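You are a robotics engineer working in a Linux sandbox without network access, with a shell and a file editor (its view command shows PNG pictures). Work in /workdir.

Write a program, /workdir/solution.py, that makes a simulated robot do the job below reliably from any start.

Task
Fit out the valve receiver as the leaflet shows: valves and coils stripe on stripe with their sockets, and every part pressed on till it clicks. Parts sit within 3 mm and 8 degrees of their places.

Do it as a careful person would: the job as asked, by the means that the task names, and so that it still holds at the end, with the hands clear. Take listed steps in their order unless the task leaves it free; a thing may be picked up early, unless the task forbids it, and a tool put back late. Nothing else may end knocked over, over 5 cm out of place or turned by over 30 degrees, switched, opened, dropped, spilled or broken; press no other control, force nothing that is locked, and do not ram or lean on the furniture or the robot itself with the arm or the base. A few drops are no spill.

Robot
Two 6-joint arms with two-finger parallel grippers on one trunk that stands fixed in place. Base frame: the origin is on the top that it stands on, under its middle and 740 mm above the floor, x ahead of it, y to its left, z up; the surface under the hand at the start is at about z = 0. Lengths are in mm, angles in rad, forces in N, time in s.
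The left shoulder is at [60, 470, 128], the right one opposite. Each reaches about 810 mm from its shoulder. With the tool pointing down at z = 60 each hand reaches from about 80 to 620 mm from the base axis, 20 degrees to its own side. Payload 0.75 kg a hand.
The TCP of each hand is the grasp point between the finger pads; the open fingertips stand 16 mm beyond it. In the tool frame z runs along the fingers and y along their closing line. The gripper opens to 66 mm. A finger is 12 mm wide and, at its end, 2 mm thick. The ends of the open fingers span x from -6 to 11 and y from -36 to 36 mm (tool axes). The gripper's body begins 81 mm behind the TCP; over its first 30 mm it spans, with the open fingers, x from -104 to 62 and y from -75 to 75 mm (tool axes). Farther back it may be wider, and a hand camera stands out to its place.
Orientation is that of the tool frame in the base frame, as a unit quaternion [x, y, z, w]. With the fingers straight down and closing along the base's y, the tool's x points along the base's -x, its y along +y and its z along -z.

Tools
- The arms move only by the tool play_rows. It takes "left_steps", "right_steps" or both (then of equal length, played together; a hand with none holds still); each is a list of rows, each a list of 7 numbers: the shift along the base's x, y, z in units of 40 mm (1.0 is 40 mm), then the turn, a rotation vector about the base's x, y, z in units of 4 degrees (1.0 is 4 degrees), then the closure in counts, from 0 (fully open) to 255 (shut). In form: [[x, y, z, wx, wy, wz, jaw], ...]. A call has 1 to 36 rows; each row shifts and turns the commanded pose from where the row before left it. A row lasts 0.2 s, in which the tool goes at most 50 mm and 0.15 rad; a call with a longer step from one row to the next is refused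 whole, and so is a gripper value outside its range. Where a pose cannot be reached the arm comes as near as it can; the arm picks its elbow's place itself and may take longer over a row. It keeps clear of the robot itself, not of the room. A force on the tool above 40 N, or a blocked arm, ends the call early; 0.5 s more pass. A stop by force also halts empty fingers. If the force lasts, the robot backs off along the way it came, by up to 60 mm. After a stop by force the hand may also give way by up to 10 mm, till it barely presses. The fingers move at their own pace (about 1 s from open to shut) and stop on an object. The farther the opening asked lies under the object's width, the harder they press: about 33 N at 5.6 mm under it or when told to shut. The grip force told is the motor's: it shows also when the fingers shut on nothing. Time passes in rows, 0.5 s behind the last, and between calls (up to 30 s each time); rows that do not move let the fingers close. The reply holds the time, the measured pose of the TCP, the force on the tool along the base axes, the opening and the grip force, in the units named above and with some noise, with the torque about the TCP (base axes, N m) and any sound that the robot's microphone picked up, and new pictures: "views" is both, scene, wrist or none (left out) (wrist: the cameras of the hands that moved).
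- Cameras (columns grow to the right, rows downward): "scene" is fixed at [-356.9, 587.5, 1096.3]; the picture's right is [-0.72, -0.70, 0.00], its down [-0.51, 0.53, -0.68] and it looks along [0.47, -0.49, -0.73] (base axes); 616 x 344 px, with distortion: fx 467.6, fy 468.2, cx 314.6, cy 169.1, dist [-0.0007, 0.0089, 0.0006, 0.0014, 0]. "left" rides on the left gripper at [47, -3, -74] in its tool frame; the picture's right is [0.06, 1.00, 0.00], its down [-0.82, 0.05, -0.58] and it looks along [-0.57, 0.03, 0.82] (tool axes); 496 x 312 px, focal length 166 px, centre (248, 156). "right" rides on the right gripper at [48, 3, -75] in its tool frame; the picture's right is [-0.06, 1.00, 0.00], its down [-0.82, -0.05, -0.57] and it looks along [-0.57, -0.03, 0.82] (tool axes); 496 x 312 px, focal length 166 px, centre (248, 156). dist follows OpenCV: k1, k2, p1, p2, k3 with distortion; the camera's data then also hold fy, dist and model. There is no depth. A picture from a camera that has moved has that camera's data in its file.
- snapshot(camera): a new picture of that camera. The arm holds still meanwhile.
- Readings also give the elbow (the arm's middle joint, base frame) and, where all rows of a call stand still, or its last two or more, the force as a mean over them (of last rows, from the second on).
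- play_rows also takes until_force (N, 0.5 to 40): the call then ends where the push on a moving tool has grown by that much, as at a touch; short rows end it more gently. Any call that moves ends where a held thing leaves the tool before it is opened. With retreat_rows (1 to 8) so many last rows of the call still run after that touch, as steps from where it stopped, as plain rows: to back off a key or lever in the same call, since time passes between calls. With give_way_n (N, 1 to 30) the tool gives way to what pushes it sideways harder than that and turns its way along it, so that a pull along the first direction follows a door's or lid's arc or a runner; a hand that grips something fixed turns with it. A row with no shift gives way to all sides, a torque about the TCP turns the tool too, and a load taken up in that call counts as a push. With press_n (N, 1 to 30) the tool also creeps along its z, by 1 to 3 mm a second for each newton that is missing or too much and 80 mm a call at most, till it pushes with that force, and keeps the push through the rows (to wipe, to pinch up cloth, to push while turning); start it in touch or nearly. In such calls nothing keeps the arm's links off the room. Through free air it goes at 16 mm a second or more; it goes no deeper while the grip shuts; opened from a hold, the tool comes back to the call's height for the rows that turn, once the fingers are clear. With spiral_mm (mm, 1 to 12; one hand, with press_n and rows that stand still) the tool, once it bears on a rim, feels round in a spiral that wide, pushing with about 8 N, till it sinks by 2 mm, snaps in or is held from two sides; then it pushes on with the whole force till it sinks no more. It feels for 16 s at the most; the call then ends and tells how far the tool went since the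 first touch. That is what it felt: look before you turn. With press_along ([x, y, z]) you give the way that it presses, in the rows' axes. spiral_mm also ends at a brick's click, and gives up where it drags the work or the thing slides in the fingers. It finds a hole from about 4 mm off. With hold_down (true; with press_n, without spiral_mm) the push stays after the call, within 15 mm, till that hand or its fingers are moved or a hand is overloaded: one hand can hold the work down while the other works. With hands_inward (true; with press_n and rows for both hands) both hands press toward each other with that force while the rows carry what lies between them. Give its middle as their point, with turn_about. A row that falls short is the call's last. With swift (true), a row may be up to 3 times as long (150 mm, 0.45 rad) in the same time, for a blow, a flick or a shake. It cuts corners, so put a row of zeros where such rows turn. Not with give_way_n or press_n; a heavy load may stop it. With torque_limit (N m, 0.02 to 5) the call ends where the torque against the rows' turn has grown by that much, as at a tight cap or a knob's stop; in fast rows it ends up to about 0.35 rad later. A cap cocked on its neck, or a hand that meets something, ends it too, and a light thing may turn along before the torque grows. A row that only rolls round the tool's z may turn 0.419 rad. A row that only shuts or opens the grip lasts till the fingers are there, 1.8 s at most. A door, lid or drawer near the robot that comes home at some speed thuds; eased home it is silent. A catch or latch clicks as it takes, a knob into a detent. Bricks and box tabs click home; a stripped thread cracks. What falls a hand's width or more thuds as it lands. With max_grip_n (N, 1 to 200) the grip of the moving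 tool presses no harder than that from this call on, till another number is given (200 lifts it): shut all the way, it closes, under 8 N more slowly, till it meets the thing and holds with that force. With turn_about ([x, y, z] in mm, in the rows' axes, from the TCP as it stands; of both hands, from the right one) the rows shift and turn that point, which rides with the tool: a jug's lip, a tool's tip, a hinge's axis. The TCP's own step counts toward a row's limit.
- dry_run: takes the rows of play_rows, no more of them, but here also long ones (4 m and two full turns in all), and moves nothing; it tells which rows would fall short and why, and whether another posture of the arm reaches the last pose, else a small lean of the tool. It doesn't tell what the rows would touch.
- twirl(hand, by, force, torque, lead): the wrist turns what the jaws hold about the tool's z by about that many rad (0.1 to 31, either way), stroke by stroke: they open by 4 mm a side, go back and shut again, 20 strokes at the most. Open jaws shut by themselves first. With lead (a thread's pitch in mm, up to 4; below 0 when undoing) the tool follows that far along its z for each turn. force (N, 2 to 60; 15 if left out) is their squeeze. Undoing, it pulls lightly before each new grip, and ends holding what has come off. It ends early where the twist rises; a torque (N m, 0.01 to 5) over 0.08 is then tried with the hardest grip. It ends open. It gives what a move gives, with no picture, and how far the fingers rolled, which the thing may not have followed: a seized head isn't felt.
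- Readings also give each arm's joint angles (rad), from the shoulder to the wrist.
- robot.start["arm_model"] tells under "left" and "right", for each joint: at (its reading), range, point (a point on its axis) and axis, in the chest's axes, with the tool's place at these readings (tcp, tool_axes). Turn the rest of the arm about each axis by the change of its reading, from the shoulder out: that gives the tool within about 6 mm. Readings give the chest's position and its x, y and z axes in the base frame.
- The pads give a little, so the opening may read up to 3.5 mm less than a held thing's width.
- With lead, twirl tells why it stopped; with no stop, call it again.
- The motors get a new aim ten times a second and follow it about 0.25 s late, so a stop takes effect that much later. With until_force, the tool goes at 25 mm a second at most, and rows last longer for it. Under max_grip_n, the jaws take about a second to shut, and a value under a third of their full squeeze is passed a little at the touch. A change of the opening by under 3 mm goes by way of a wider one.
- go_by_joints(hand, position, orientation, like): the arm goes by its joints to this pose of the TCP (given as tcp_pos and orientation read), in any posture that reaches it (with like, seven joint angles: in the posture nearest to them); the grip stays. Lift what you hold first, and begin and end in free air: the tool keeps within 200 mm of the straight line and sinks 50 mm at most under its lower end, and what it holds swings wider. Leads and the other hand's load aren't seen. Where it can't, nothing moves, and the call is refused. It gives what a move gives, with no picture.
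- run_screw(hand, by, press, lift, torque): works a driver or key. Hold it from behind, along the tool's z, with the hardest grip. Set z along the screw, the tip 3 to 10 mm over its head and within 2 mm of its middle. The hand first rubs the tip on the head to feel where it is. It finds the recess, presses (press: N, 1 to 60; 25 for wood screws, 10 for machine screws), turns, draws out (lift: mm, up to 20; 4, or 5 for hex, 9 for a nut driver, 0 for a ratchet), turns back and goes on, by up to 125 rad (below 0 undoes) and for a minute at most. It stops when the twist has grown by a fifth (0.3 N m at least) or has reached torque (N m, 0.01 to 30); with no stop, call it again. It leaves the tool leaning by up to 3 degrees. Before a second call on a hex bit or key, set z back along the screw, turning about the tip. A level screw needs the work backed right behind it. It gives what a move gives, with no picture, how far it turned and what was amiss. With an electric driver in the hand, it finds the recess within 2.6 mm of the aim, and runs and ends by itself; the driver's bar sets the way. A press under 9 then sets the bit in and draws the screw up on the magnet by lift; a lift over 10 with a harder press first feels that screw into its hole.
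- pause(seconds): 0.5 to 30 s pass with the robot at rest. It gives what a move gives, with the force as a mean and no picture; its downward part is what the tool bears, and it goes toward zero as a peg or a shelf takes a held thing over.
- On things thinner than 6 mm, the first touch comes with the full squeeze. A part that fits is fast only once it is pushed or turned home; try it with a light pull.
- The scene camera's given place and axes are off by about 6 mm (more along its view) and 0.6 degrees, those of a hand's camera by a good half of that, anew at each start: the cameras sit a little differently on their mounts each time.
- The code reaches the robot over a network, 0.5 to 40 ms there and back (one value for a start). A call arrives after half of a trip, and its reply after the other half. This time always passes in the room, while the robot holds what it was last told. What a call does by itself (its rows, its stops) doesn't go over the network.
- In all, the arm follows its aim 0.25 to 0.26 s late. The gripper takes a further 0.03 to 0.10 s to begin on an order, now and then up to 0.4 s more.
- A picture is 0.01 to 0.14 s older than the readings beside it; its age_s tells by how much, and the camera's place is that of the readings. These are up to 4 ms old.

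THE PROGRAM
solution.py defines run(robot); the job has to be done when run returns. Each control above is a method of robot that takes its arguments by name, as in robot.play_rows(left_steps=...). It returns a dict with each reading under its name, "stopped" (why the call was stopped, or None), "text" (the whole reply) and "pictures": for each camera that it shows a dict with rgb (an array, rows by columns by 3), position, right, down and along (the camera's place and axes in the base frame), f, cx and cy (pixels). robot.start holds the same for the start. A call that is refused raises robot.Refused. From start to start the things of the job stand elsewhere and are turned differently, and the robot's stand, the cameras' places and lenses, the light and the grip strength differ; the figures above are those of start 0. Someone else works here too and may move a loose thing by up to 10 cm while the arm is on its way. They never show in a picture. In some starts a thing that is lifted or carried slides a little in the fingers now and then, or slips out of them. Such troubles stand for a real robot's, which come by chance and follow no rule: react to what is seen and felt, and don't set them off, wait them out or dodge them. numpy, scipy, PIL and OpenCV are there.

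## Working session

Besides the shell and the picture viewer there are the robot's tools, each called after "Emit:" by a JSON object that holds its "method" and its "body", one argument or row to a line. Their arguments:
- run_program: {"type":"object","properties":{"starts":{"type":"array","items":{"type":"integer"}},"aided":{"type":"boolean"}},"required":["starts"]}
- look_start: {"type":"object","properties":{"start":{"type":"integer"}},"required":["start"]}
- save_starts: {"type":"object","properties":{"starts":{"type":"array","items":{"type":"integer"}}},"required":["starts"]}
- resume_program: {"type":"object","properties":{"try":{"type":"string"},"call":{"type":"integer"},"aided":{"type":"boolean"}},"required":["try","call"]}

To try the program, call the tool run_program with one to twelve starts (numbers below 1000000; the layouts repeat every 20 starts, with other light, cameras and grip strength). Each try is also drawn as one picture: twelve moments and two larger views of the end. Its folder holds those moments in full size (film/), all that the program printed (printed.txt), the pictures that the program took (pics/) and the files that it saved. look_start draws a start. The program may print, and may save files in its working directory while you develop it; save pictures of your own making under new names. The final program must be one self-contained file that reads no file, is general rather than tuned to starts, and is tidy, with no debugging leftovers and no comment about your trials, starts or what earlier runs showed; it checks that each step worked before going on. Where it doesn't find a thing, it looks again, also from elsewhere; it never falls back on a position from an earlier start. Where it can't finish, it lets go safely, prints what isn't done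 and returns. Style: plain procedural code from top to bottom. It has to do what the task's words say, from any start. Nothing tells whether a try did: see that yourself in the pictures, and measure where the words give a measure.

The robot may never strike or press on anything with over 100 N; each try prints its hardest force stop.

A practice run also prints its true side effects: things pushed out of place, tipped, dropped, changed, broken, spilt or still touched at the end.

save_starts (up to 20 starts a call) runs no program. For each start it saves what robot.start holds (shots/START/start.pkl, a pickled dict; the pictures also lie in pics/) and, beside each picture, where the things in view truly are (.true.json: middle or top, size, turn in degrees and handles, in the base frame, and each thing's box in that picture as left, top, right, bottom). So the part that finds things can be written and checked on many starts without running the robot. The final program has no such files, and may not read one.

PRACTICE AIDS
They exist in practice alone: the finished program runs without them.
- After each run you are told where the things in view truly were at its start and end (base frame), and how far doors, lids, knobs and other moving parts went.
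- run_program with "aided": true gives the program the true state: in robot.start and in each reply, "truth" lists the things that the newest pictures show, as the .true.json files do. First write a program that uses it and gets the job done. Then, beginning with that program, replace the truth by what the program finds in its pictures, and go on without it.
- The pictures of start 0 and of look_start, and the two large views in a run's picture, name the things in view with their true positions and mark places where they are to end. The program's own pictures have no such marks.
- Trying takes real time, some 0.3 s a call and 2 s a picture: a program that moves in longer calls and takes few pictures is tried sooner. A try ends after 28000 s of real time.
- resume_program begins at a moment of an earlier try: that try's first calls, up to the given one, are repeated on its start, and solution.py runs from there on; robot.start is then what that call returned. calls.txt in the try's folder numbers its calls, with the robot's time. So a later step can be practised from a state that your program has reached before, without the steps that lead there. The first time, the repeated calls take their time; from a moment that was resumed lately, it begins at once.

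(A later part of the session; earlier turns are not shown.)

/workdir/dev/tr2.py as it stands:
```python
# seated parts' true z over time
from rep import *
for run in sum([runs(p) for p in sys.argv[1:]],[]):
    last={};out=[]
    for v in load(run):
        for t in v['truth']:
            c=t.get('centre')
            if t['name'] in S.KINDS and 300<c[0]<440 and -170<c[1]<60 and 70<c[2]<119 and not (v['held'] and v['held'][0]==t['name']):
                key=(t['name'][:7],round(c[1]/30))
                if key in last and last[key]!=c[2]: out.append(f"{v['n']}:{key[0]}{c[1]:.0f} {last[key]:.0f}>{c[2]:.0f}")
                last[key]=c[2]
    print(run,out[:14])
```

Emit:
{"method": "run_program", "body": {
  "starts": [51,52,53,54,55,56],
  "aided": true
}}

```text
start 51: the program ran to its end; ended at 1047 s after 603 calls; force stops 0; side effects: none; picture: runs/022_start51/film.png
truly, at the start (base frame, mm): small valve middle [223.0, 81.0, 24.0], turned 30.0 degrees; small valve middle [305.0, 214.0, 24.0], turned -53.0 degrees; tall valve middle [216.0, -192.0, 29.0], turned -6.0 degrees; black metal valve middle [550.0, -326.0, 42.0], turned 118.0 degrees; red coil middle [207.0, 8.0, 23.0], turned -54.0 degrees; green coil middle [532.0, -391.0, 40.0], turned 164.0 degrees; blue crystal middle [185.0, -307.0, 5.0], turned -2.0 degrees; yellow crystal middle [188.0, -91.0, 5.0], turned 111.0 degrees; screening can middle [520.0, 14.0, 56.0], turned 127.0 degrees; fluted knob middle [223.0, 197.0, 20.0], turned -171.0 degrees; screening can middle [512.0, 121.0, 56.0], turned -126.0 degrees; fluted knob middle [107.0, 12.0, 11.0], turned -152.0 degrees; receiver chassis middle [374.0, -64.0, 65.0], turned -90.0 degrees; blue work board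 middle [374.0, -64.0, 13.0], turned -90.0 degrees; green t-shirt middle [329.0, -518.0, 42.0], its own corners (two of the hem, then the upper outer ends) [[293.0, -397.0, 2.0], [195.0, -551.0, 11.0], [266.0, -576.0, 11.0], [343.0, -464.0, 1.0]], the middle of its top edge [277.0, -623.0, 8.0], 12% lying open; receiver leaflet middle [659.0, -64.0, 133.0], turned -90.0 degrees
truly, at the end (base frame, mm): tall valve middle [372.0, -50.0, 117.0], turned -90.0 degrees; black metal valve middle [366.0, -120.0, 103.0], turned -89.0 degrees; red coil middle [432.0, -12.0, 101.0], turned -90.0 degrees; green coil middle [374.0, 20.0, 101.0], turned -88.0 degrees; blue crystal middle [312.0, -24.0, 81.0], turned 90.0 degrees; yellow crystal middle [312.0, -80.0, 81.0], turned 90.0 degrees; screening can middle [432.0, -76.0, 106.0], turned 112.0 degrees; fluted knob middle [316.0, 48.0, 76.0], turned -156.0 degrees; screening can middle [432.0, 52.0, 106.0], turned -113.0 degrees; fluted knob middle [316.0, -164.0, 76.0], turned 20.0 degrees; orange t-shirt middle [278.0, 398.0, 51.0], its own corners (two of the hem, then the upper outer ends) [[279.0, 484.0, 1.0], [250.0, 446.0, 2.0], [187.0, 320.0, 1.0], [207.0, 464.0, 1.0]], the middle of its top edge [241.0, 344.0, 77.0], 11% lying open; green t-shirt middle [329.0, -518.0, 42.0], its own corners (two of the hem, then the upper outer ends) [[293.0, -397.0, 2.0], [195.0, -551.0, 11.0], [266.0, -576.0, 11.0], [343.0, -464.0, 1.0]], the middle of its top edge [277.0, -623.0, 8.0], 12% lying open; grey caddy middle [319.0, 688.0, 21.0], turned -90.0 degrees; folded blue t-shirt middle [582.0, 387.0, 29.0], turned -89.0 degrees; folded blue t-shirt middle [588.0, 394.0, 10.0], turned -91.0 degrees; receiver chassis middle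 [374.0, -64.0, 65.0], turned -90.0 degrees
Every part is pressed home.
real 1054 cpu 156 calls 603 views 134 seated 12

start 52: the program ran to its end; ended at 1295 s after 659 calls; force stops 0; side effects: none; picture: runs/022_start52/film.png
truly, at the start (base frame, mm): small valve middle [146.0, 45.0, 15.0], turned -10.0 degrees; small valve middle [549.0, -85.0, 15.0], turned 2.0 degrees; tall valve middle [445.0, -369.0, 22.0], turned 75.0 degrees; black metal valve middle [550.0, -325.0, 42.0], turned 2.0 degrees; red coil middle [245.0, -71.0, 25.0], turned 34.0 degrees; green coil middle [177.0, -59.0, 40.0], turned 121.0 degrees; blue crystal middle [192.0, -304.0, 5.0], turned -10.0 degrees; yellow crystal middle [378.0, -388.0, 5.0], turned -179.0 degrees; screening can middle [557.0, 189.0, 47.0], turned -99.0 degrees; fluted knob middle [241.0, 219.0, 20.0], turned 30.0 degrees; screening can middle [488.0, 152.0, 56.0], turned 35.0 degrees; fluted knob middle [315.0, 122.0, 20.0], turned 150.0 degrees; receiver chassis middle [374.0, -64.0, 65.0], turned -90.0 degrees; blue work board middle [374.0, -64.0, 13.0], turned -90.0 degrees; green t-shirt middle [328.0, -518.0, 42.0], its own corners (two of the hem, then the upper outer ends) [[292.0, -397.0, 2.0], [195.0, -551.0, 11.0], [265.0, -576.0, 11.0], [342.0, -465.0, 1.0]], the middle of its top edge [277.0, -623.0, 8.0], 12% lying open; receiver leaflet middle [659.0, -64.0, 133.0], turned -90.0 degrees
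truly, at the end (base frame, mm): small valve middle [553.0, -129.0, 15.0], turned 85.0 degrees; tall valve middle [371.0, -50.0, 117.0], turned -92.0 degrees; black metal valve middle [365.0, -120.0, 103.0], turned -88.0 degrees; red coil middle [431.0, -12.0, 101.0], turned -90.0 degrees; green coil middle [373.0, 20.0, 101.0], turned -91.0 degrees; blue crystal middle [311.0, -24.0, 81.0], turned -89.0 degrees; yellow crystal middle [311.0, -80.0, 81.0], turned -90.0 degrees; screening can middle [557.0, 189.0, 47.0], turned -99.0 degrees; fluted knob middle [315.0, 48.0, 76.0], turned 13.0 degrees; screening can middle [431.0, 52.0, 106.0], turned 33.0 degrees; fluted knob middle [315.0, -164.0, 76.0], turned -115.0 degrees; orange t-shirt middle [278.0, 398.0, 51.0], its own corners (two of the hem, then the upper outer ends) [[279.0, 484.0, 1.0], [250.0, 446.0, 2.0], [187.0, 320.0, 1.0], [208.0, 464.0, 1.0]], the middle of its top edge [241.0, 344.0, 77.0], 11% lying open; green t-shirt middle [328.0, -518.0, 42.0], its own corners (two of the hem, then the upper outer ends) [[292.0, -397.0, 2.0], [195.0, -551.0, 11.0], [265.0, -576.0, 11.0], [342.0, -465.0, 1.0]], the middle of its top edge [277.0, -623.0, 8.0], 12% lying open; folded blue t-shirt middle [583.0, 387.0, 29.0], turned -89.0 degrees; folded blue t-shirt middle [588.0, 393.0, 10.0], turned -91.0 degrees; receiver chassis middle [373.0, -64.0, 65.0], turned -90.0 degrees
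Not fitted: small valve, screening can
real 1283 cpu 212 calls 659 views 161 seated 10

start 53: the program ran to its end; ended at 1024 s after 594 calls; force stops 0; side effects: none; picture: runs/022_start53/film.png
truly, at the start (base frame, mm): small valve middle [490.0, 112.0, 24.0], turned 180.0 degrees; small valve middle [499.0, -119.0, 24.0], turned 179.0 degrees; tall valve middle [310.0, -340.0, 30.0], turned 68.0 degrees; black metal valve middle [495.0, -384.0, 42.0], turned -139.0 degrees; red coil middle [236.0, -257.0, 27.0], turned -101.0 degrees; green coil middle [504.0, -16.0, 25.0], turned -1.0 degrees; blue crystal middle [264.0, -186.0, 14.0], turned -60.0 degrees; yellow crystal middle [533.0, -247.0, 14.0], turned -22.0 degrees; screening can middle [431.0, 197.0, 56.0], turned 36.0 degrees; fluted knob middle [198.0, 229.0, 11.0], turned 46.0 degrees; screening can middle [295.0, 141.0, 56.0], turned -104.0 degrees; fluted knob middle [151.0, -90.0, 11.0], turned 106.0 degrees; receiver chassis middle [374.0, -64.0, 65.0], turned -90.0 degrees; blue work board middle [374.0, -64.0, 13.0], turned -90.0 degrees; receiver leaflet middle [659.0, -64.0, 133.0], turned -90.0 degrees; green t-shirt middle [328.0, -518.0, 42.0], its own corners (two of the hem, then the upper outer ends) [[292.0, -397.0, 2.0], [195.0, -551.0, 11.0], [265.0, -576.0, 11.0], [342.0, -465.0, 1.0]], the middle of its top edge [277.0, -623.0, 8.0], 12% lying open
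truly, at the end (base frame, mm): tall valve middle [372.0, -50.0, 117.0], turned -89.0 degrees; black metal valve middle [366.0, -120.0, 103.0], turned -90.0 degrees; red coil middle [432.0, -12.0, 101.0], turned -89.0 degrees; green coil middle [374.0, 20.0, 101.0], turned -90.0 degrees; blue crystal middle [312.0, -24.0, 81.0], turned 90.0 degrees; yellow crystal middle [312.0, -80.0, 81.0], turned 90.0 degrees; screening can middle [432.0, 52.0, 106.0], turned 53.0 degrees; fluted knob middle [316.0, -164.0, 76.0], turned 41.0 degrees; screening can middle [432.0, -76.0, 106.0], turned -133.0 degrees; fluted knob middle [316.0, 48.0, 76.0], turned 121.0 degrees; orange t-shirt middle [278.0, 398.0, 51.0], its own corners (two of the hem, then the upper outer ends) [[279.0, 484.0, 1.0], [250.0, 446.0, 2.0], [187.0, 320.0, 1.0], [208.0, 464.0, 1.0]], the middle of its top edge [241.0, 344.0, 77.0], 11% lying open; green t-shirt middle [328.0, -518.0, 42.0], its own corners (two of the hem, then the upper outer ends) [[292.0, -397.0, 2.0], [195.0, -551.0, 11.0], [265.0, -576.0, 11.0], [342.0, -465.0, 1.0]], the middle of its top edge [277.0, -623.0, 8.0], 12% lying open; grey caddy middle [319.0, 688.0, 21.0], turned -90.0 degrees; folded blue t-shirt middle [583.0, 387.0, 29.0], turned -89.0 degrees; folded blue t-shirt middle [588.0, 393.0, 10.0], turned -91.0 degrees; receiver chassis middle [374.0, -64.0, 65.0], turned -90.0 degrees
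Every part is pressed home.
real 1070 cpu 152 calls 594 views 133 seated 12

start 54: the program ran to its end; ended at 874 s after 519 calls; force stops 0; side effects: none; picture: runs/022_start54/film.png
truly, at the start (base frame, mm): small valve middle [141.0, 119.0, 15.0], turned -3.0 degrees; small valve middle [272.0, 179.0, 24.0], turned -149.0 degrees; tall valve middle [281.0, -282.0, 31.0], turned 95.0 degrees; black metal valve middle [207.0, -219.0, 22.0], turned -89.0 degrees; red coil middle [374.0, -334.0, 51.0], turned 150.0 degrees; green coil middle [227.0, -87.0, 24.0], turned 62.0 degrees; blue crystal middle [448.0, -388.0, 5.0], turned 103.0 degrees; yellow crystal middle [528.0, -294.0, 14.0], turned 127.0 degrees; screening can middle [522.0, 198.0, 56.0], turned -18.0 degrees; fluted knob middle [519.0, -38.0, 20.0], turned 180.0 degrees; screening can middle [449.0, 145.0, 56.0], turned -137.0 degrees; fluted knob middle [116.0, -18.0, 11.0], turned -63.0 degrees; orange t-shirt middle [278.0, 398.0, 51.0], its own corners (two of the hem, then the upper outer ends) [[279.0, 484.0, 1.0], [250.0, 446.0, 2.0], [187.0, 320.0, 1.0], [208.0, 464.0, 1.0]], the middle of its top edge [241.0, 344.0, 77.0], 11% lying open; receiver chassis middle [374.0, -64.0, 65.0], turned -90.0 degrees; blue work board middle [374.0, -64.0, 13.0], turned -90.0 degrees; grey caddy middle [319.0, 688.0, 21.0], turned -90.0 degrees
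truly, at the end (base frame, mm): tall valve middle [371.0, -50.0, 117.0], turned -90.0 degrees; black metal valve middle [366.0, -120.0, 103.0], turned -92.0 degrees; red coil middle [431.0, -12.0, 101.0], turned -89.0 degrees; green coil middle [373.0, 20.0, 101.0], turned -91.0 degrees; blue crystal middle [311.0, -24.0, 81.0], turned -89.0 degrees; yellow crystal middle [311.0, -80.0, 81.0], turned 91.0 degrees; screening can middle [431.0, -76.0, 106.0], turned -81.0 degrees; fluted knob middle [315.0, 48.0, 76.0], turned -174.0 degrees; screening can middle [431.0, 52.0, 106.0], turned -118.0 degrees; fluted knob middle [316.0, -164.0, 76.0], turned -167.0 degrees; orange t-shirt middle [278.0, 398.0, 51.0], its own corners (two of the hem, then the upper outer ends) [[279.0, 484.0, 1.0], [250.0, 446.0, 2.0], [187.0, 320.0, 1.0], [208.0, 464.0, 1.0]], the middle of its top edge [241.0, 344.0, 77.0], 11% lying open; green t-shirt middle [328.0, -518.0, 42.0], its own corners (two of the hem, then the upper outer ends) [[292.0, -397.0, 2.0], [195.0, -551.0, 11.0], [265.0, -576.0, 11.0], [342.0, -465.0, 1.0]], the middle of its top edge [277.0, -623.0, 8.0], 12% lying open; folded blue t-shirt middle [583.0, 387.0, 29.0], turned -89.0 degrees; folded blue t-shirt middle [588.0, 393.0, 10.0], turned -91.0 degrees; receiver chassis middle [373.0, -64.0, 65.0], turned -90.0 degrees
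Every part is pressed home.
real 914 cpu 111 calls 519 views 112 seated 12

start 55: the program ran to its end; ended at 966 s after 557 calls; force stops 0; side effects: none; picture: runs/022_start55/film.png
truly, at the start (base frame, mm): small valve middle [467.0, 169.0, 24.0], turned 53.0 degrees; small valve middle [154.0, 129.0, 15.0], turned 91.0 degrees; tall valve middle [526.0, -374.0, 21.0], turned 128.0 degrees; black metal valve middle [509.0, -164.0, 24.0], turned -82.0 degrees; red coil middle [203.0, -10.0, 40.0], turned -50.0 degrees; green coil middle [320.0, -327.0, 24.0], turned 1.0 degrees; blue crystal middle [425.0, -293.0, 14.0], turned -117.0 degrees; yellow crystal middle [408.0, -326.0, 14.0], turned 79.0 degrees; screening can middle [301.0, 131.0, 56.0], turned 13.0 degrees; fluted knob middle [196.0, 229.0, 11.0], turned -4.0 degrees; screening can middle [503.0, 21.0, 56.0], turned 11.0 degrees; fluted knob middle [225.0, -182.0, 20.0], turned -106.0 degrees; receiver chassis middle [374.0, -64.0, 65.0], turned -90.0 degrees; blue work board middle [374.0, -64.0, 13.0], turned -90.0 degrees; orange t-shirt middle [278.0, 398.0, 51.0], its own corners (two of the hem, then the upper outer ends) [[279.0, 484.0, 1.0], [250.0, 446.0, 2.0], [187.0, 320.0, 1.0], [208.0, 464.0, 1.0]], the middle of its top edge [241.0, 344.0, 77.0], 11% lying open; receiver leaflet middle [659.0, -64.0, 133.0], turned -90.0 degrees
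truly, at the end (base frame, mm): tall valve middle [372.0, -50.0, 117.0], turned -90.0 degrees; black metal valve middle [366.0, -120.0, 103.0], turned -89.0 degrees; red coil middle [432.0, -12.0, 101.0], turned -89.0 degrees; green coil middle [374.0, 20.0, 101.0], turned -90.0 degrees; blue crystal middle [312.0, -24.0, 81.0], turned 89.0 degrees; yellow crystal middle [312.0, -80.0, 81.0], turned 91.0 degrees; screening can middle [432.0, 52.0, 106.0], turned 64.0 degrees; fluted knob middle [316.0, 48.0, 76.0], turned 134.0 degrees; screening can middle [432.0, -76.0, 106.0], turned -22.0 degrees; fluted knob middle [316.0, -164.0, 76.0], turned -163.0 degrees; orange t-shirt middle [278.0, 398.0, 51.0], its own corners (two of the hem, then the upper outer ends) [[279.0, 484.0, 1.0], [250.0, 446.0, 2.0], [187.0, 320.0, 1.0], [208.0, 464.0, 1.0]], the middle of its top edge [241.0, 344.0, 77.0], 11% lying open; green t-shirt middle [329.0, -518.0, 42.0], its own corners (two of the hem, then the upper outer ends) [[292.0, -397.0, 2.0], [195.0, -551.0, 11.0], [265.0, -576.0, 10.0], [342.0, -465.0, 1.0]], the middle of its top edge [277.0, -623.0, 8.0], 12% lying open; grey caddy middle [319.0, 688.0, 21.0], turned -90.0 degrees; folded blue t-shirt middle [583.0, 387.0, 29.0], turned -89.0 degrees; folded blue t-shirt middle [588.0, 393.0, 10.0], turned -91.0 degrees; receiver chassis middle [374.0, -64.0, 65.0], turned -90.0 degrees
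Every part is pressed home.
real 1096 cpu 156 calls 557 views 119 seated 12

start 56: the program ran to its end; ended at 1222 s after 642 calls; force stops 0; side effects: none; picture: runs/022_start56/film.png
truly, at the start (base frame, mm): small valve middle [217.0, 14.0, 24.0], turned -165.0 degrees; small valve middle [451.0, 136.0, 24.0], turned -41.0 degrees; tall valve middle [447.0, -344.0, 30.0], turned -51.0 degrees; black metal valve middle [531.0, -292.0, 23.0], turned 66.0 degrees; red coil middle [438.0, -230.0, 29.0], turned -76.0 degrees; green coil middle [547.0, -368.0, 40.0], turned 63.0 degrees; blue crystal middle [180.0, -302.0, 5.0], turned -78.0 degrees; yellow crystal middle [194.0, -84.0, 5.0], turned 123.0 degrees; screening can middle [243.0, 259.0, 47.0], turned -93.0 degrees; fluted knob middle [247.0, 68.0, 20.0], turned -172.0 degrees; screening can middle [238.0, 144.0, 56.0], turned -112.0 degrees; fluted knob middle [176.0, 0.0, 11.0], turned -67.0 degrees; orange t-shirt middle [278.0, 398.0, 51.0], its own corners (two of the hem, then the upper outer ends) [[279.0, 484.0, 1.0], [250.0, 446.0, 2.0], [187.0, 320.0, 1.0], [208.0, 464.0, 1.0]], the middle of its top edge [241.0, 344.0, 77.0], 11% lying open; green t-shirt middle [328.0, -518.0, 42.0], its own corners (two of the hem, then the upper outer ends) [[292.0, -397.0, 2.0], [195.0, -551.0, 11.0], [265.0, -576.0, 11.0], [342.0, -465.0, 1.0]], the middle of its top edge [277.0, -623.0, 8.0], 12% lying open; folded blue t-shirt middle [583.0, 387.0, 29.0], turned -89.0 degrees; folded blue t-shirt middle [588.0, 393.0, 10.0], turned -91.0 degrees
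truly, at the end (base frame, mm): tall valve middle [371.0, -50.0, 117.0], turned -90.0 degrees; black metal valve middle [365.0, -120.0, 103.0], turned -90.0 degrees; red coil middle [432.0, -12.0, 101.0], turned -89.0 degrees; green coil middle [374.0, 20.0, 101.0], turned -88.0 degrees; blue crystal middle [312.0, -24.0, 81.0], turned 90.0 degrees; yellow crystal middle [311.0, -80.0, 81.0], turned -90.0 degrees; screening can middle [431.0, -76.0, 106.0], turned 117.0 degrees; fluted knob middle [316.0, 48.0, 76.0], turned 158.0 degrees; screening can middle [432.0, 52.0, 106.0], turned -67.0 degrees; fluted knob middle [315.0, -164.0, 76.0], turned 158.0 degrees; orange t-shirt middle [278.0, 398.0, 51.0], its own corners (two of the hem, then the upper outer ends) [[279.0, 484.0, 1.0], [250.0, 446.0, 2.0], [187.0, 320.0, 1.0], [208.0, 464.0, 1.0]], the middle of its top edge [241.0, 344.0, 77.0], 11% lying open; green t-shirt middle [328.0, -518.0, 42.0], its own corners (two of the hem, then the upper outer ends) [[292.0, -397.0, 2.0], [195.0, -551.0, 11.0], [265.0, -576.0, 11.0], [342.0, -465.0, 1.0]], the middle of its top edge [277.0, -623.0, 8.0], 12% lying open; grey caddy middle [319.0, 688.0, 21.0], turned -90.0 degrees; folded blue t-shirt middle [583.0, 387.0, 29.0], turned -89.0 degrees; folded blue t-shirt middle [588.0, 393.0, 10.0], turned -91.0 degrees; receiver chassis middle [373.0, -64.0, 65.0], turned -90.0 degrees
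Every part is pressed home.
real 1231 cpu 205 calls 642 views 154 seated 12
```

```bash
cd /workdir; cd dev; python3 tr2.py 022 | head -30; python3 nv.py 022_start52 | cut -c1-260 | head -90
```

```text
022_start51 []
022_start52 []
022_start53 []
022_start54 []
022_start55 []
022_start56 []
 P49(0.80 0.80 0.77 0.74 0.66 0.70 0.63 0.58 0.74 0.68 0.69 0.42) P66(0.75 0.71 0.52) P72(0.58) #0
72 small v 21l:
72 small v 24l: . . o46ssl shut-2^ g |83 ring16 g ssslllll down
96 small v 5l: .
99 small v 2l: .
102 small v 3l: . . o62ssl shut-0^ g |113 FIT2 g sslllp!pO . left[-0.5 -0.0 0.1] #1
127 small v 56r: . . o66sslssll
142 drag [32.0 0.0 0.0] -2.90
144 LOST small valve [561.8 -86.0 11.6] P157(0.68)ssll
163 drag [-8.3 -30.9 0.0] -0.75
165 LOST small valve [568.5 -86.6 13.8] P179(0.75)
179 LOST small valve [568.2 -118.2 13.7] P191(0.81)slll
197 drag [32.0 0.0 0.0] -1.20
199 LOST small valve [568.6 -118.0 13.4] P212(0.78)slll
218 drag [-16.0 27.7 0.0] -0.82
220 LOST small valve [570.0 -118.3 13.8] P233(0.82) #2
233 screeni 2l: . . o60sssl shut-2^^ g |246 FIT2 g sssslllllllllll!pO . left[1.3 -0.5 0.8] #4
268 red coi 31r: . . o48ssl shut-1^ g |280 lay26 g sll down
287 red coi 12r: .
289 red coi 12r: . . o62sll shut-2^ g |300 ring12 g ssllll down
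310 red coi 3r: . .51 o65ssl shut-1^ g |321 FIT3 g sssllllp!pO . left[-1.0 -1.0 0.1] #5
337 green c 1r: .53
339 green c 1l: .
342 green c 1l: .
344 green c 1l: . . o65sssl shut-1^ g |356 FIT1 g ssssllll!pO . left[0.6 0.0 -1.2] #6
371 tall va 16r: . . o66ssl shut-3^ g |383 ring14 g sllll down
392 tall va 5r: .49
395 tall va 7r: . . o66ssl shut-2^ g |406 FIT7 g ssllll!pO .54 left[-0.8 -0.3 0.1] #7
420 black m 5r: . . o65ssl shut-0^ g |431 FIT3 g slllrrpppppOpp!pO . left[-0.6 0.1 0.1] #8
455 yellow  20r: . . o38ssll shut-0^ g |467 lay19 g sll down
475 yellow  2r: . . o38ssl shut-1^ g |486 FIT2 g ssll!pO . left[0.2 0.2 0.0] #9
498 blue cr 13r: . . o27sll shut-0^ g |509 FIT4 g sslll!pO . left[1.0 0.5 0.1] #10
522 fluted  1l: . . o62ssl shut-2^ g |534 FIT1 g sssllllp!pO . left[0.4 -1.0 -0.2] #11
550 fluted  8l: . . o62ssl shut-3^ g |561 FIT6 g sssslllllll!pO . left[0.3 -0.4 -1.0] #1
580 LOST small valve [571.0 -103.3 13.2] P592(0.80)ssll
598 drag [32.0 0.0 0.0] -1.53
600 LOST small valve [571.9 -103.2 13.1] P613(0.76)sllll
620 drag [32.0 0.0 0.0] -0.96
622 LOST small valve [573.3 -102.1 13.6] P636(0.82)
636 LOST small valve [562.2 -99.8 13.5] P648(0.81)ssslll
656 drag [-0.0 -32.0 0.0] -1.62
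```

```bash
cd /workdir; cat src/60_planning.py src/90_run.py
```

```text
# ---------------------------------------------------------------- planning grasps and regrasps

HEADINGS = np.arange(0, 360, 15)
SPINS = pose(rz(np.radians(HEADINGS)))
SLANTS = (-100, -80, -62, -45, -25, 0, 12, 22, 32, 42, 52, 62, 72, 82, 94, 108, 122, 138)
SKEWS = (0, -14, 14, -27, 27)
NEVER = 1000.0
ROOM_COST = np.array([NEVER, 20, 7, 3, 1, 0])
WIDE, NARROW = 18.0, 7.0
PAD = np.array([4.0, 0, 16])


def grasp_set(kind):
    """The tool's poses in the part's frame, by heading and by slant and height, and what each of the latter costs."""
    poses, choices = [], []
    skin_points = np.vstack([skin(s, 3) for s in kind.hull])
    for height, width in kind.holds:
        for slant in SLANTS:
            sine, cosine = np.abs([np.sin(np.radians(slant)), np.cos(np.radians(slant))])
            beyond = np.clip((kind.bite - 6 * cosine) / sine, -1, 3 + 6 * sine ** 2) if sine > 0.5 else 3
            m = pose(leaning(90, slant), UP * height) @ shift(*UP * beyond - PAD)
            x, y, z = apply(inverse(m), skin_points).T
            low, high, gap = (np.interp(-z, -FINGER[:, 0], FINGER[:, i]) for i in (1, 2, 3))
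            pinched = (z < 16) & (x > low) & (x < high) & (np.abs(y) > width / 2 + gap + 1.1)
            if not pinched.any() and distance(HAND_BODY, np.c_[x, y, z]).min() > 9:
                poses.append(pose(rz(-np.pi / 2)) @ m)
                choices.append((slant, height, width))
    slant, height, width = np.array(choices).T
    cost = 2.5 * (slant < 0) + 1.0 * (np.abs(slant) > 100) + 5.0 * (height > 90) + np.zeros((len(HEADINGS), 1))
    cost[HEADINGS % kind.turn_step != 0] = NEVER
    return Record(poses=SPINS[:, None] @ np.array(poses), slant=slant, height=height, width=width, cost=cost)


def access_cost(hands, ground, kind, poses, width, lift=38):
    """What it costs each of the hands to come down on these tool poses from lift above, round a part this wide."""
    costs = np.full((len(hands),) + poses.shape[:-2], NEVER)
    level = (np.abs(poses[..., 2, 1]) < (0.55 if kind.turn_step < 90 else 0.3)) & (poses[..., 2, 2] < -0.1)
    some, width = poses[level], np.broadcast_to(width, level.shape)[level]
    found = np.zeros((len(hands), len(some))) + 16 * some[:, 2, 1] ** 2
    for cost, hand in zip(found, hands):
        q, above = joints_for(hand, some), joints_for(hand, raised(some, lift))
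        spare = np.minimum(leeway(q), leeway(above))
        smooth = np.abs(above - q).max(-1) < 0.3 + lift / 150
        clear = margins_kept(ground, forearm_points(hand, q), 50) == len(MARGINS)
        cost += np.where((spare > 0.02) & smooth & clear, 14 * np.maximum(0.25 - spare, 0), NEVER)
        cost += 0.6 * np.abs(q[:, 3]) + 0.2 * np.abs(q[:, 5]) + 1.5 * np.maximum(1.2 - q[:, 2], 0)
    usable = (found < NEVER).any(0)
    some, width = some[usable], width[usable]
    room = ROOM_COST[hand_room(ground, some, width + WIDE)]
    tight = room > 3
    room[tight] = np.minimum(room[tight], 3 + ROOM_COST[hand_room(ground, raised(some[tight], 0.45 * kind.bite),
                                                                  width[tight] + NARROW)])
    found[:, usable] += room
    costs[:, level] = np.minimum(found, NEVER)
    return costs


def passing_width(kind, m, width):
    """The width that the fingers must clear on their way down to a grip this wide on a part at m."""
    return np.where(lies(m), width, kind.widest)


def seat_poses(part, seat):
    """The poses of the part's frame in which it sits rightly in this seat."""
    return seat @ pose(rz(-part.stripe)) @ SPINS[::part.kind.symmetry // 15]


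def fitting_cost(hands, ground, kind, poses, seat):
    """What it costs to fit a part that is held with the tool at these poses: low, slanted, in sight of the stripe."""
    slant = np.degrees(np.arctan2(-poses[..., 2, 0], -poses[..., 2, 2]))
    height = apply(poses, PAD)[..., 2] - seat[2, 3]
    cost = 0.08 * np.abs(slant - kind.best_slant) + 0.12 * np.abs(height - kind.best_height) + NEVER * (slant < -8)
    if kind.stripe:
        aside = np.degrees(np.arccos(np.clip(poses[..., :3, 1] @ -seat[:3, 0], -1, 1)))
        cost = cost + (aside / 32) ** 2 + NEVER * (aside > 56)
    return np.minimum(cost + access_cost(hands, ground, kind, poses, kind.widest - 6, kind.entry + 32), NEVER)


def free_spots(ground, radius, count):
    """Flat places of this radius beside the chassis, well spread and as roomy as can be."""
    heights = np.ascontiguousarray(ground[..., 0])
    disc = cv2.getStructuringElement(cv2.MORPH_ELLIPSE, (2 * int(radius / CELL) + 1,) * 2)
    flat = (cv2.dilate(heights, disc) - cv2.erode(heights, disc) < 1) & (heights < BOARD_TOP + 1)
    room = cv2.distanceTransform(np.uint8(heights < BOARD_TOP + 4), cv2.DIST_L2, 3) * CELL
    places = np.dstack(np.meshgrid(np.arange(-240, 150, 10), np.arange(-320, 321, 10))).reshape(-1, 2)
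    places, handy = places + world.board[:2, 3], -0.05 * np.abs(places[:, 0] + 110)
    merit = np.where(height_at(flat, places), np.minimum(height_at(room, places), 75), 0) + handy
    spots = []
    while len(spots) < count and merit.max() > radius:
        best = places[merit.argmax()]
        spots.append(np.r_[best, height_at(heights, best)])
        merit[np.linalg.norm(places - best, axis=1) < 75] = 0
    return spots


def resting_poses(ground, kind):
    """Poses in which a part of this kind can be put down, and for each a cost by its spin about its own axis."""
    poses, costs = [], []
    if kind.stripe:
        rings = apply(world.board, [(x, y, RING_FOOT) for x, y in RINGS])
        poses += [shift(*ring) for ring in rings if height_at(ground, ring)[MARGINS.index(24) + 1] < RING_TOP + 1]
    elif kind.pins < 1:
        poses += [shift(*spot) for spot in free_spots(ground, 24, 12)]
    costs += [np.full(len(HEADINGS), 8.0)] * len(poses)
    for spot in free_spots(ground, kind.length / 2 + 14, 4) if kind.length > kind.widest else ():
        for heading in np.radians(HEADINGS[::3]):
            poses.append(pose(rz(heading) @ rx(np.pi / 2), spot + UP * kind.lying) @ shift(0, 0, -kind.length / 2))
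            costs.append(np.where(HEADINGS % (180 if kind.turn_step == 90 else 15), NEVER, 13.0))
    return np.array(poses).reshape(-1, 4, 4), np.array(costs).reshape(-1, len(HEADINGS))


def make_plan(part, seat, ground):
    """What it costs to get the part into the seat from each grasp: at once, and by putting it down on the way."""
    kind, hands, spins = part.kind, list(world.hands.values()), np.arange(len(HEADINGS))
    grasps = grasp_set(kind)
    fitting = fitting_cost(hands, ground, kind, seat_poses(part, seat)[0] @ grasps.poses, seat)
    fitting = np.min([np.roll(fitting, -k, 1) for k in spins[::kind.symmetry // 15]], 0)
    rests, rest_costs = resting_poses(ground, kind)
    access = [access_cost(hands, ground, kind, m @ grasps.poses, passing_width(kind, m, grasps.width)) for m in rests]
    access = np.float32(access).reshape((-1,) + fitting.shape)[:, :, (spins[:, None] + spins) % len(spins)]
    by_resting = NEVER
    for _ in range(3):
        held = np.float32(np.minimum(fitting, by_resting) + grasps.cost)
        resting = np.minimum((access + held[:, None]).min((1, 3, 4)), 80)
        if kind.stripe:
            resting = 0.5 * resting + 0.25 * (np.roll(resting, 1, 1) + np.roll(resting, -1, 1))
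        resting = resting + rest_costs
        by_resting = (access + np.float32(resting)[:, None, :, None, None]).min((0, 2), initial=NEVER)
    return Record(grasps=grasps, fitting=fitting, by_resting=by_resting, rests=rests, resting=resting, seat=seat,
                  ground=ground, stripe=part.stripe)


def choose_grasp(part, plan, ground, may_fit):
    """The best way to begin: its cost, its hand, the tool's pose in the part's frame, and the part's width there.
    The fingers may come askew to a lying part, which turns as they shut."""
    hands, grasps, kind = list(world.hands.values()), plan.grasps, part.kind
    onward = grasps.cost + np.minimum(plan.by_resting, plan.fitting + NEVER * (not may_fit))
    for side, grasp in part.failures:
        onward[list(world.hands).index(side)] += 6 * np.exp(-np.abs(grasps.poses - grasp)[..., :3, :3].sum((-1, -2)))
    best, middles = None, pose(position=np.outer(grasps.height, UP))
    skews = [(part.pose[2, :3], skew) for skew in (SKEWS if lies(part.pose) else SKEWS[:1])]
    if kind.turn_step == 90 and abs(part.pose[2, 0]) > 0.15:
        skews += [(UP, skew) for skew in SKEWS[1:]]
    for axis, skew in skews:
        poses = middles @ pose(turn(axis * np.radians(skew))) @ inverse(middles) @ grasps.poses
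        width = passing_width(kind, part.pose, grasps.width) / np.cos(np.radians(skew)) + 0.15 * abs(skew)
        costs = access_cost(hands, ground, kind, part.pose @ poses, width) + onward + 0.25 * abs(skew)
        hand, heading, choice = np.unravel_index(costs.argmin(), costs.shape)
        if best is None or costs.min() < best.cost:
            best = Record(cost=costs.min(), hand=hands[hand], approach=poses[heading, choice], passing=width[choice],
                          grasp=grasps.poses[heading, choice], width=grasps.width[choice])
    return best


def choose_target(hand, plan, may_fit):
    """The best way on with the part in the hand: its cost, the pose to bring it to, and whether that is its seat."""
    part, grasp, ground = hand.held, inverse(hand.grip), plan.ground
    seats, rests = seat_poses(part, plan.seat), (plan.rests[:, None] @ SPINS).reshape(-1, 4, 4)
    fitting = fitting_cost([hand], ground, part.kind, seats @ grasp, plan.seat)[0] + NEVER * (not may_fit)
    resting = access_cost([hand], ground, part.kind, rests @ grasp, part.kind.widest)[0] + plan.resting.ravel()
    targets = np.concatenate([seats, rests])
    costs = np.r_[fitting, resting] + np.linalg.norm(targets[:, :3, 3] - tool(hand)[:3, 3], axis=1) / 400
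    return Record(cost=costs.min(), pose=targets[costs.argmin()], fits=costs.argmin() < len(seats))


# ---------------------------------------------------------------- the job

STUCK = 70.0


def seat_of(step):
    _, place, height = STEPS[step]
    return world.board @ pose(rz(-np.pi / 2), (*place, height))


def steps_for(part):
    return [step for step, (name, _, _) in enumerate(STEPS) if name == part.kind.name]


def loose_parts():
    return [part for part in world.parts if not part.seated and not part.lost]


def carry_on(hand, plan, may_fit):
    """Brings the held part to its seat or, failing that, to a resting place."""
    part = hand.held
    if abs(wrap(part.stripe - plan.stripe)) > 0.2:
        plan = make_plan(part, plan.seat, plan.ground)
    for _ in range(5):
        target = choose_target(hand, plan, may_fit and (stripe_seen(part) or not part.kind.stripe))
        note("target", target.cost, target.fits, target.pose[:3, 3], target.pose[:3, 2])
        if target.cost >= NEVER:
            break
        if target.fits:
            press_home(hand, terrain(), plan.seat)
            may_fit = False
        elif not put_down(hand, terrain(), target.pose):
            plan.resting[np.linalg.norm(plan.rests[:, :3, 3] - target.pose[:3, 3], axis=1) < 1] += 20
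        if not hand.held or check_grip(hand) is None:
            return
    lay_aside(hand)


def move_part(part, plan, may_fit):
    """Picks the part up once, and fits it or puts it down where it is better placed."""
    choice = choose_grasp(part, plan, terrain([part]), may_fit)
    hand = choice.hand
    note("choice", part.kind.name, choice.cost, hand.side, part.pose @ choice.approach, apply(choice.grasp, PAD)[2])
    park(other_hand(hand), terrain())
    if look_before(hand, terrain(), part.pose @ choice.approach):
        if not still_there(part, hand):
            return
        if may_fit and abs(wrap(part.stripe - plan.stripe)) > 0.2 and part.second_thoughts < 3:
            part.second_thoughts += 1
            return
        part.second_thoughts = 0
        if pick_up(part, choice):
            part.failures = []
            return carry_on(hand, plan, may_fit)
    part.failures.append((hand.side, choice.grasp))


def clear_ahead(step):
    """Moves those parts out that will be hard to get at once the parts before them are fitted."""
    for _ in range(5):
        find_lost()
        urgent = []
        for part in loose_parts():
            last = steps_for(part)[-1]
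            fitted = [s for k in range(step, last) for s in placed(seat_of(k), KINDS[STEPS[k][0]].hull)]
            later = terrain([other for other in loose_parts() if steps_for(other)[-1] <= last], fitted)
            grasps = grasp_set(part.kind)
            if not fitted or access_cost(list(world.hands.values()), later, part.kind, part.pose @ grasps.poses,
                                         passing_width(part.kind, part.pose, grasps.width)).min() < 4:
                continue
            plan = make_plan(part, seat_of(last), terrain([part], fitted))
            cost = choose_grasp(part, plan, terrain([part]), False).cost
            if cost < min(choose_grasp(part, plan, later, True).cost - 3, STUCK):
                urgent.append((cost, part, plan))
        if not urgent:
            return
        note("early")
        move_part(*min(urgent, key=lambda option: option[0])[1:], False)


def make_room(part, plan, cost):
    """Moves a neighbour away if that makes the part much easier to take. Tells whether there was one."""
    place = part.pose[:3, 3]
    near = [other for other in loose_parts() if other is not part and np.linalg.norm(other.pose[:3, 3] - place) < 190]
    near.sort(key=lambda other: np.linalg.norm(other.pose[:3, 3] - place))
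    for group in [[other] for other in near] + [near]:
        if choose_grasp(part, plan, terrain([part] + group), True).cost < min(cost - 14, STUCK):
            for other in group:
                ground = terrain([other], [cone(place[0], place[1], 0, 100, 90, 90)])
                other_plan = make_plan(other, seat_of(steps_for(other)[-1]), ground)
                if choose_grasp(other, other_plan, terrain([other]), False).cost < STUCK:
                    note("make room")
                    move_part(other, other_plan, False)
                    return True
    return False


def is_done(step):
    return any(part.seated and step in steps_for(part) and np.linalg.norm((part.pose - seat_of(step))[:2, 3]) < 5
               for part in world.parts)


def fit_step(step):
    """Fits one part of the leaflet."""
    setbacks = 0
    for _ in range(24):
        if is_done(step) or setbacks > 4:
            return
        find_lost()
        for part in loose_parts():
            square_to_stripe(part)
        options = [(choose_grasp(part, plan, plan.ground, True).cost, part, plan) for part in loose_parts()
                   if step in steps_for(part) for plan in [make_plan(part, seat_of(step), terrain([part]))]]
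        cost, part, plan = min(options, key=lambda option: option[0], default=(NEVER, None, None))
        if part is None:
            setbacks += 2
            search_everywhere()
        elif cost > 30 and make_room(part, plan, cost):
            continue
        elif cost < NEVER and len(part.failures) < 4:
            move_part(part, plan, True)
        elif part.trusted or part.failures:
            setbacks += 1
            drag_out(part)
        else:
            setbacks += 1
            part.lost = True


def fit_out():
    """Takes the leaflet's steps in order, and once more those that are then not done. Nothing goes over an empty seat."""
    for step in 2 * list(range(len(STEPS))):
        beneath = [earlier for earlier in range(step) if STEPS[earlier][1] == STEPS[step][1]]
        if not is_done(step) and all(is_done(earlier) for earlier in beneath):
            clear_ahead(step)
            note("STEP", step, STEPS[step][0])
            fit_step(step)
            press_again()


def run(given_robot):
    global robot
    robot = given_robot
    take_reply(robot.start)
    try:
        if get_to_know_the_place():
            fit_out()
    except robot.Refused as refusal:
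        print("The robot refused a call:", refusal)
    for hand in world.hands.values():
        if hand.held:
            lay_aside(hand)
        park(hand, terrain())
    undone = [name for step, (name, _, _) in enumerate(STEPS) if not is_done(step)]
    print("Not fitted: " + ", ".join(undone) if undone else "Every part is pressed home.")
```

```bash
cd /workdir; cat src/70_handling.py
```

```text
# ---------------------------------------------------------------- picking up, putting down and pressing home

TOUCH, STEADY_PULL = 6.0, 26.0
# where to try for a hole next, forwards and sideways from where it is seen
SEARCH = ((0, 0), (0, 0), (2.5, 0), (-2.5, 0), (0, 1.5), (0, -1.5))


def note(*words):
    pass


def offset(hand, aim):
    """How the held part, or else the tool, lies against where the tool's pose aim would put it."""
    return difference(tool(hand) @ hand.grip, aim @ hand.grip)


def come_down(hand, goal, tolerance, sway=5.0):
    """Brings the tool over goal within the tolerance, a little above it. Tells whether that worked."""
    for attempt in range(6):
        if not swoop(hand, raised(goal, 4 if attempt else 8), sway):
            return False
        off = offset(hand, goal)
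        note("swoop", off[3:], np.degrees(off[:3]), hand.idle)
        if max(np.hypot(*off[3:5]) / tolerance, off[5] / 14, np.linalg.norm(off[:3]) / 0.03) < 1 + 0.2 * attempt:
            return True
    return False


def lower(hand, goal, slack):
    """Goes on down to within slack of goal's height, unless something bears the hand. Returns the height left."""
    above = offset(hand, goal)[5]
    for _ in range(14):
        if above < slack:
            break
        if above > 28:
            step = 12
            slide(hand, raised(goal, above - step), 6.0)
        else:
            step = np.clip(0.8 * above, 2.5, 6)
            nudge(hand, [move(-UP * step / 2)] * 2 + [STILL])
        before, above = above, offset(hand, goal)[5]
        note("lower", offset(hand, goal)[3:], push(hand))
        if push(hand) > TOUCH and before - above < 0.6 * step or world.reading["stopped"]:
            break
    return above


def rock(hand, step, radius, twist):
    """Nudges the held part by step while its foot goes round a circle and it twists about the upright."""
    a = np.radians(np.arange(0, 360, 60))
    circle = np.c_[0 * a, 0 * a, twist * np.sin(a), radius * np.cos(a), radius * np.sin(a), 0 * a]
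    nudge(hand, np.diff(np.vstack([STILL, circle, STILL]), axis=0) + step / 7,
          turn_about=list(tool(hand)[:3, :3] @ hand.grip[:3, 3]))


def bearing(hand, force):
    """The step about the held part's foot by which the soft arm pulls it upwards with this much more force."""
    slope = jacobian(hand.side, read_joints(hand))
    slope[3:] += np.cross(slope[:3].T, tool(hand)[:3, :3] @ hand.grip[:3, 3]).T
    return slope @ (slope[5] * force / JOINT_STIFFNESS)


def bear(hand, start, force, radius):
    """Pulls upwards with this much more force while keeping the part in line with start. Returns the step made."""
    step = bearing(hand, force) - 0.4 * offset(hand, start) * [1, 1, 1, 1, 1, 0]
    rock(hand, step, radius, 0.025 * radius)
    return step


def feel_in(hand, aim, inside):
    """Lowers the held part, and rubs it round lightly if it is borne too soon. Tells whether it got below inside."""
    lower(hand, aim, min(inside - 2, 4))
    for rub in range(3):
        off = offset(hand, aim)
        if off[5] < inside or off[5] > 28 or world.clicked:
            break
        step = bearing(hand, np.clip(push(hand) - TOUCH - 1, -3, 3)) - off * [0.5, 0.5, 0, 0.7, 0.7, 0]
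        rock(hand, step, 2 + rub, 0.07 + 0.035 * rub)
        note("rub", offset(hand, aim)[3:], np.degrees(offset(hand, aim)[:3]), push(hand))
    return offset(hand, aim)[5] < inside


def push_home(hand, force, radius):
    """Rocks the part down until it clicks or the push is this hard, and eases off again."""
    start, strain = tool(hand), 0
    for _ in range(7):
        if world.clicked or push(hand) > force or offset(hand, start)[5] < -12 or world.reading["stopped"]:
            break
        strain += bear(hand, start, -3.5, radius)
        note("push", offset(hand, start)[3:], np.degrees(offset(hand, start)[:3]), push(hand))
    if push(hand) > TOUCH / 2:
        rock(hand, offset(hand, start) - strain + bearing(hand, 2), 0, 0)


def press_on(hand, aim):
    """Pushes the part home, taking a fresh grip after each push; a low grip is moved up, as the fingertips may rest on
    the socket. Tells whether the part clicked and stayed so when let go."""
    seated, width = aim @ hand.grip, opening(hand) + 6.5
    for force in (12, 14, 20):
        push_home(hand, force, 1.5)
        set_opening(hand, width)
        note("opened", offset(hand, aim)[3:], world.clicked)
        if world.clicked:
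            return True
        if apply(inverse(seated) @ tool(hand), PAD)[2] < hand.held.kind.best_height + 1:
            nudge(hand, [move(5 * UP)])
        set_opening(hand, 0)
        hand.grip = inverse(tool(hand)) @ seated
        if opening(hand) < width - 12:
            break
    return False


def lift_off(hand):
    """Draws the gripped part upwards, and if it is caught, out with a steady pull that is too weak to lift the board.
    Tells whether it came free."""
    start, strain = tool(hand), move(20 * UP)
    nudge(hand, [strain / 2] * 2 + [STILL])
    for _ in range(22):
        note("lift", offset(hand, start)[3:], push(hand))
        if offset(hand, start)[5] > 4 and push(hand) > -13 or world.reading["stopped"]:
            return True
        strain += bear(hand, start, np.clip(push(hand) + STEADY_PULL, -8, 8), 0)
        if push(hand) < 6 - STEADY_PULL:
            take_reply(robot.pause(seconds=8))
    rock(hand, offset(hand, start) - strain, 0, 0)
    return False


def roomiest(ground, kind, m, width):
    """The opening, and the tool's pose at or just above m, that leave the fingers the most room."""
    options = [(min(width + more, FULL_OPENING), raised(m, lift * kind.bite), penalty + 3 * lift)
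               for more, penalty in ((32, 0), (WIDE, 0.7), (12, 2.2), (NARROW, 5)) for lift in (0, 0.15, 0.3, 0.45)]
    return min(options, key=lambda option: ROOM_COST[hand_room(ground, option[1], option[0])] + option[2])[:2]


def look_before(hand, ground, m):
    """Takes the open hand to where its camera overlooks the grasp m. Tells whether it got there."""
    poses = [raised(m @ shift(10, 0, -back), lift) for lift in (0, 25, 50) for back in (60, 85)]
    poses = np.concatenate([poses, tool_at(hand, ladder(hand, joints_for(hand, m))[3:])])
    good = (leeway(joints_for(hand, poses)) > 0.01) & (hand_room(ground, poses, FULL_OPENING) >= 4)
    hand.jaw = 0.0
    return good.any() and travel(hand, ground, poses[good.argmax()])


def still_there(part, hand):
    """Looks at the part. Tells whether it lies about as it was thought to."""
    before = part.pose
    part.lost = not see_part(part, look(hand)) and not part.trusted
    change = difference(part.pose, before)
    note("seen", change[3:], np.degrees(change[:3]), "stripe", part.evidence.max(), np.degrees(part.stripe), part.ends)
    return not part.lost and np.linalg.norm(change[3:]) < 9 and np.linalg.norm(change[:3]) < 0.3


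def let_go(hand, width):
    """Opens the fingers and lifts the hand clear."""
    part = hand.held
    set_opening(hand, width)
    hand.held, hand.grip, part.hand, part.views = None, np.eye(4), None, []
    rise(hand, terrain())


def lose(hand):
    """Lets go of a part that has slipped out of the fingers or will not stay as it is, to be looked for."""
    part = hand.held
    part.pose, part.lost = tool(hand) @ hand.grip, True
    part.pose[2, 3] = 0
    let_go(hand, FULL_OPENING)


def check_grip(hand):
    """Looks how the part lies in the fingers. Returns the view, or None if the part has slipped out."""
    view = look(hand)
    narrowest = min(width for _, width in hand.held.kind.holds)
    if opening(hand) < 0.4 * narrowest or world.reading[hand.side + "_grasp_force"] < 8:
        lose(hand)
        return None
    view.shows_part = see_grip(hand, view)
    note("grip", view.quality, opening(hand), hand.grip[:3, 3], hand.grip[:3, 2], "stripe", hand.held.evidence.max(), np.degrees(hand.held.stripe))
    return view


def pick_up(part, choice):
    """Grips the part and lifts it. Tells whether it hangs in the fingers."""
    hand, ground = choice.hand, terrain([part])
    width, goal = roomiest(ground, part.kind, part.pose @ choice.approach, choice.passing)
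    hand.jaw = jaw_count(width)
    if not travel(hand, terrain(), raised(goal, 28)) or not still_there(part, hand):
        return False
    width, goal = roomiest(ground, part.kind, part.pose @ choice.approach, choice.passing)
    hand.jaw, part.trusted = jaw_count(width), False
    note("pick", "open", width, "pose", part.pose[:3, 3], part.pose[:3, 2])
    sway = 5 if lies(part.pose) else np.clip((width - choice.passing) / 2 - 5, 0, 5)
    if not come_down(hand, goal, 1.8, sway) or lower(hand, goal, 1) > 1 + 0.4 * part.kind.bite:
        rise(hand, terrain())
        return False
    grip = inverse(choice.grasp) @ choice.approach @ inverse(tool(hand)) @ part.pose
    set_opening(hand, 0)
    hand.held, part.hand = part, hand
    hand.grip = shift(0, -apply(grip, apply(choice.grasp, PAD) * UP)[1], 0) @ grip
    note("shut", opening(hand), "expected", choice.width)
    if not choice.width - 6 < opening(hand) < choice.width + 4 or not lift_off(hand):
        let_go(hand, width)
        return False
    rise(hand, ground)
    return check_grip(hand) is not None


def line_up(hand, ground, view, poses, entry, tolerance):
    """Brings the held part just over the nearest of these poses. Returns the tool's pose that would put it there, going
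    by the view, or None if it cannot be done."""
    nearest = poses[((tool(hand) @ hand.grip)[:3, :3] * poses[:, :3, :3]).sum((1, 2)).argmax()]
    aim = tool_at(hand, view.joints) @ inverse(frame_of(view, True)) @ nearest @ inverse(hand.grip)
    free = hand_room(ground, raised(aim, 6), opening(hand)) > 0 and leeway(joints_for(hand, aim)) > -0.02
    note("line up", aim, free)
    return aim if free and view.shows_part and come_down(hand, raised(aim, entry + 2), tolerance) else None


def put_down(hand, ground, m):
    """Sets the held part down in the pose m, which may be in a ring. Tells whether that worked."""
    part, entry = hand.held, 0 if lies(m) else height_at(ground[..., 0], m[:3, 3]) - m[2, 3]
    if not travel(hand, ground, raised(m, entry + 24) @ inverse(hand.grip)):
        return False
    for _ in range(3):
        view = check_grip(hand)
        aim = view and line_up(hand, ground, view, m[None], entry, 1.5 if entry else 4)
        if aim is None:
            return False
        if feel_in(hand, aim, 6) and lower(hand, aim, 1) < 5:
            note("down", offset(hand, aim)[3:], np.degrees(offset(hand, aim)[:3]), push(hand))
            part.pose = shift(*offset(hand, aim)[3:5] * (not entry), 0) @ m
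            let_go(hand, roomiest(ground, part.kind, aim, part.kind.widest)[0])
            return True
        slide(hand, raised(aim, entry + 18), 8.0)
    return False


def lay_aside(hand):
    """Sets the held part down on any free place, however it lies in the fingers."""
    ground = terrain()
    points = np.vstack([apply(hand.grip, hand.held.kind.points), finger_points(FULL_OPENING)])
    for spot in free_spots(ground, 40, 10):
        for heading in (0, 45, -45, 90, -90):
            m = pose(leaning(heading, 0), spot + UP * points[:, 2].max())
            if hand_room(ground, raised(m, 2), FULL_OPENING) > 2 and travel(hand, ground, raised(m, 20)):
                swoop(hand, raised(m, 12), 0)
                lower(hand, m, 1)
                return lose(hand)
    lose(hand)


def leave_seated(hand, ground, seated):
    """Lets go of the part that has been pressed home, and looks whether it stays in this pose."""
    part = hand.held
    part.pose = seated
    let_go(hand, roomiest(ground, part.kind, tool(hand), part.kind.widest - 2)[0])
    see_part(part, look(hand))
    note("left", difference(part.pose, seated)[3:], np.degrees(difference(part.pose, seated)[:3]))
    if np.linalg.norm(middle_of(part) - apply(seated, UP * part.kind.length / 2)) < 7:
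        part.pose, part.seated = seated, True


def press_home(hand, ground, seat):
    """Fits the held part into its seat and lets go of it, or else keeps it in the hand."""
    part, kind, barred = hand.held, hand.held.kind, 0
    poses = seat_poses(part, seat) @ inverse(hand.grip)
    if not travel(hand, ground, raised(poses[fitting_cost([hand], ground, kind, poses, seat)[0].argmin()], kind.entry + 22)):
        return
    for forwards, sideways in SEARCH:
        view = check_grip(hand)
        if view is None or kind.stripe and not stripe_seen(part):
            return
        across = tool(hand)[:3, 1] * [1, 1, 0]
        place = shift(*sideways * across + forwards * np.cross(across, UP)) @ seat
        aim = line_up(hand, ground, view, seat_poses(part, place), kind.entry, 1.0)
        if aim is None:
            return
        world.clicked = False
        seated = pose((aim @ hand.grip)[:3, :3], seat[:3, 3])
        if feel_in(hand, aim, min(kind.entry - 3.5, 7.5)):
            if press_on(hand, aim):
                return leave_seated(hand, ground, seated)
            if not lift_off(hand):
                return lose(hand)
        barred += offset(hand, aim)[5] > 60
        slide(hand, raised(aim, kind.entry + 18), 8.0)
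        if barred == 2:  # only the closed end of a can is borne so high
            hand.grip = hand.grip @ end_for_end(kind)
            return


def touch_top(part):
    """Sets the shut fingertips of a hand on top of the part. Returns the hand and how far below that top it met
    anything, or None if no hand gets there."""
    hands, above, leans = list(world.hands.values()), middle_of(part) + 200 * UP, np.array([0, 12, 25, 38])
    top = above - UP * cast(placed(part.pose, part.kind.hull), above, -UP[None])[0][0]
    poses = pose(leaning(HEADINGS[:, None], leans), top) @ shift(-6, 0, -16)
    costs = access_cost(hands, terrain([part]), part.kind, poses, -NARROW, 52) + 0.06 * leans
    index, heading, lean = np.unravel_index(costs.argmin(), costs.shape)
    hand, goal = hands[index], poses[heading, lean]
    park(other_hand(hand), terrain())
    hand.jaw = jaw_count(2)
    if costs.min() >= NEVER or not travel(hand, terrain(), raised(goal, 40)):
        return None
    look(hand)
    if not come_down(hand, raised(goal, 4), 2.0):
        rise(hand, terrain())
        return None
    return hand, 14 - lower(hand, raised(goal, -14), 1)


def press_again():
    """If a part was heard to pop out, presses on those that a hand was then near, until one clicks."""
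    seated = [part for part in world.parts if part.seated]
    covered = [part.pose[:2, 3] for part in seated if part.kind.pins == 0]
    bare = [part for part in seated if not part.kind.stripe
            or all(np.linalg.norm(part.pose[:2, 3] - place) > 5 for place in covered)]
    if world.latched < len(seated):
        bare.sort(key=lambda part: np.linalg.norm(world.last_pop[:, :2] - part.pose[:2, 3], axis=1).min())
    for part in bare[:6]:
        touch = world.latched < sum(other.seated for other in seated) and touch_top(part)
        if touch:
            hand, sunk = touch
            world.clicked = world.latched >= len(seated)
            if sunk > 9:
                part.seated, part.lost = False, True
            else:
                push_home(hand, 14, 0)
            note("again", part.kind.name, sunk, world.latched)
            rise(hand, terrain())
    world.latched = sum(part.seated for part in seated)


def drag_out(part):
    """Draws a part that cannot be gripped towards open ground, under the shut fingertips."""
    ground, points, ways = terrain([part]), apply(part.pose, part.kind.points), SPINS[:, :3, 0] * 32
    room = sum(margins_kept(ground, points + share * ways[:, None], -2) for share in (0.3, 0.6, 1))
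    touch = touch_top(part)
    note("drag", ways[room.argmax()], touch and touch[1])
    if touch:
        slide(touch[0], shift(*ways[room.argmax()]) @ tool(touch[0]), 5.0)
        rise(touch[0], terrain())
    part.lost, part.failures = True, []
```

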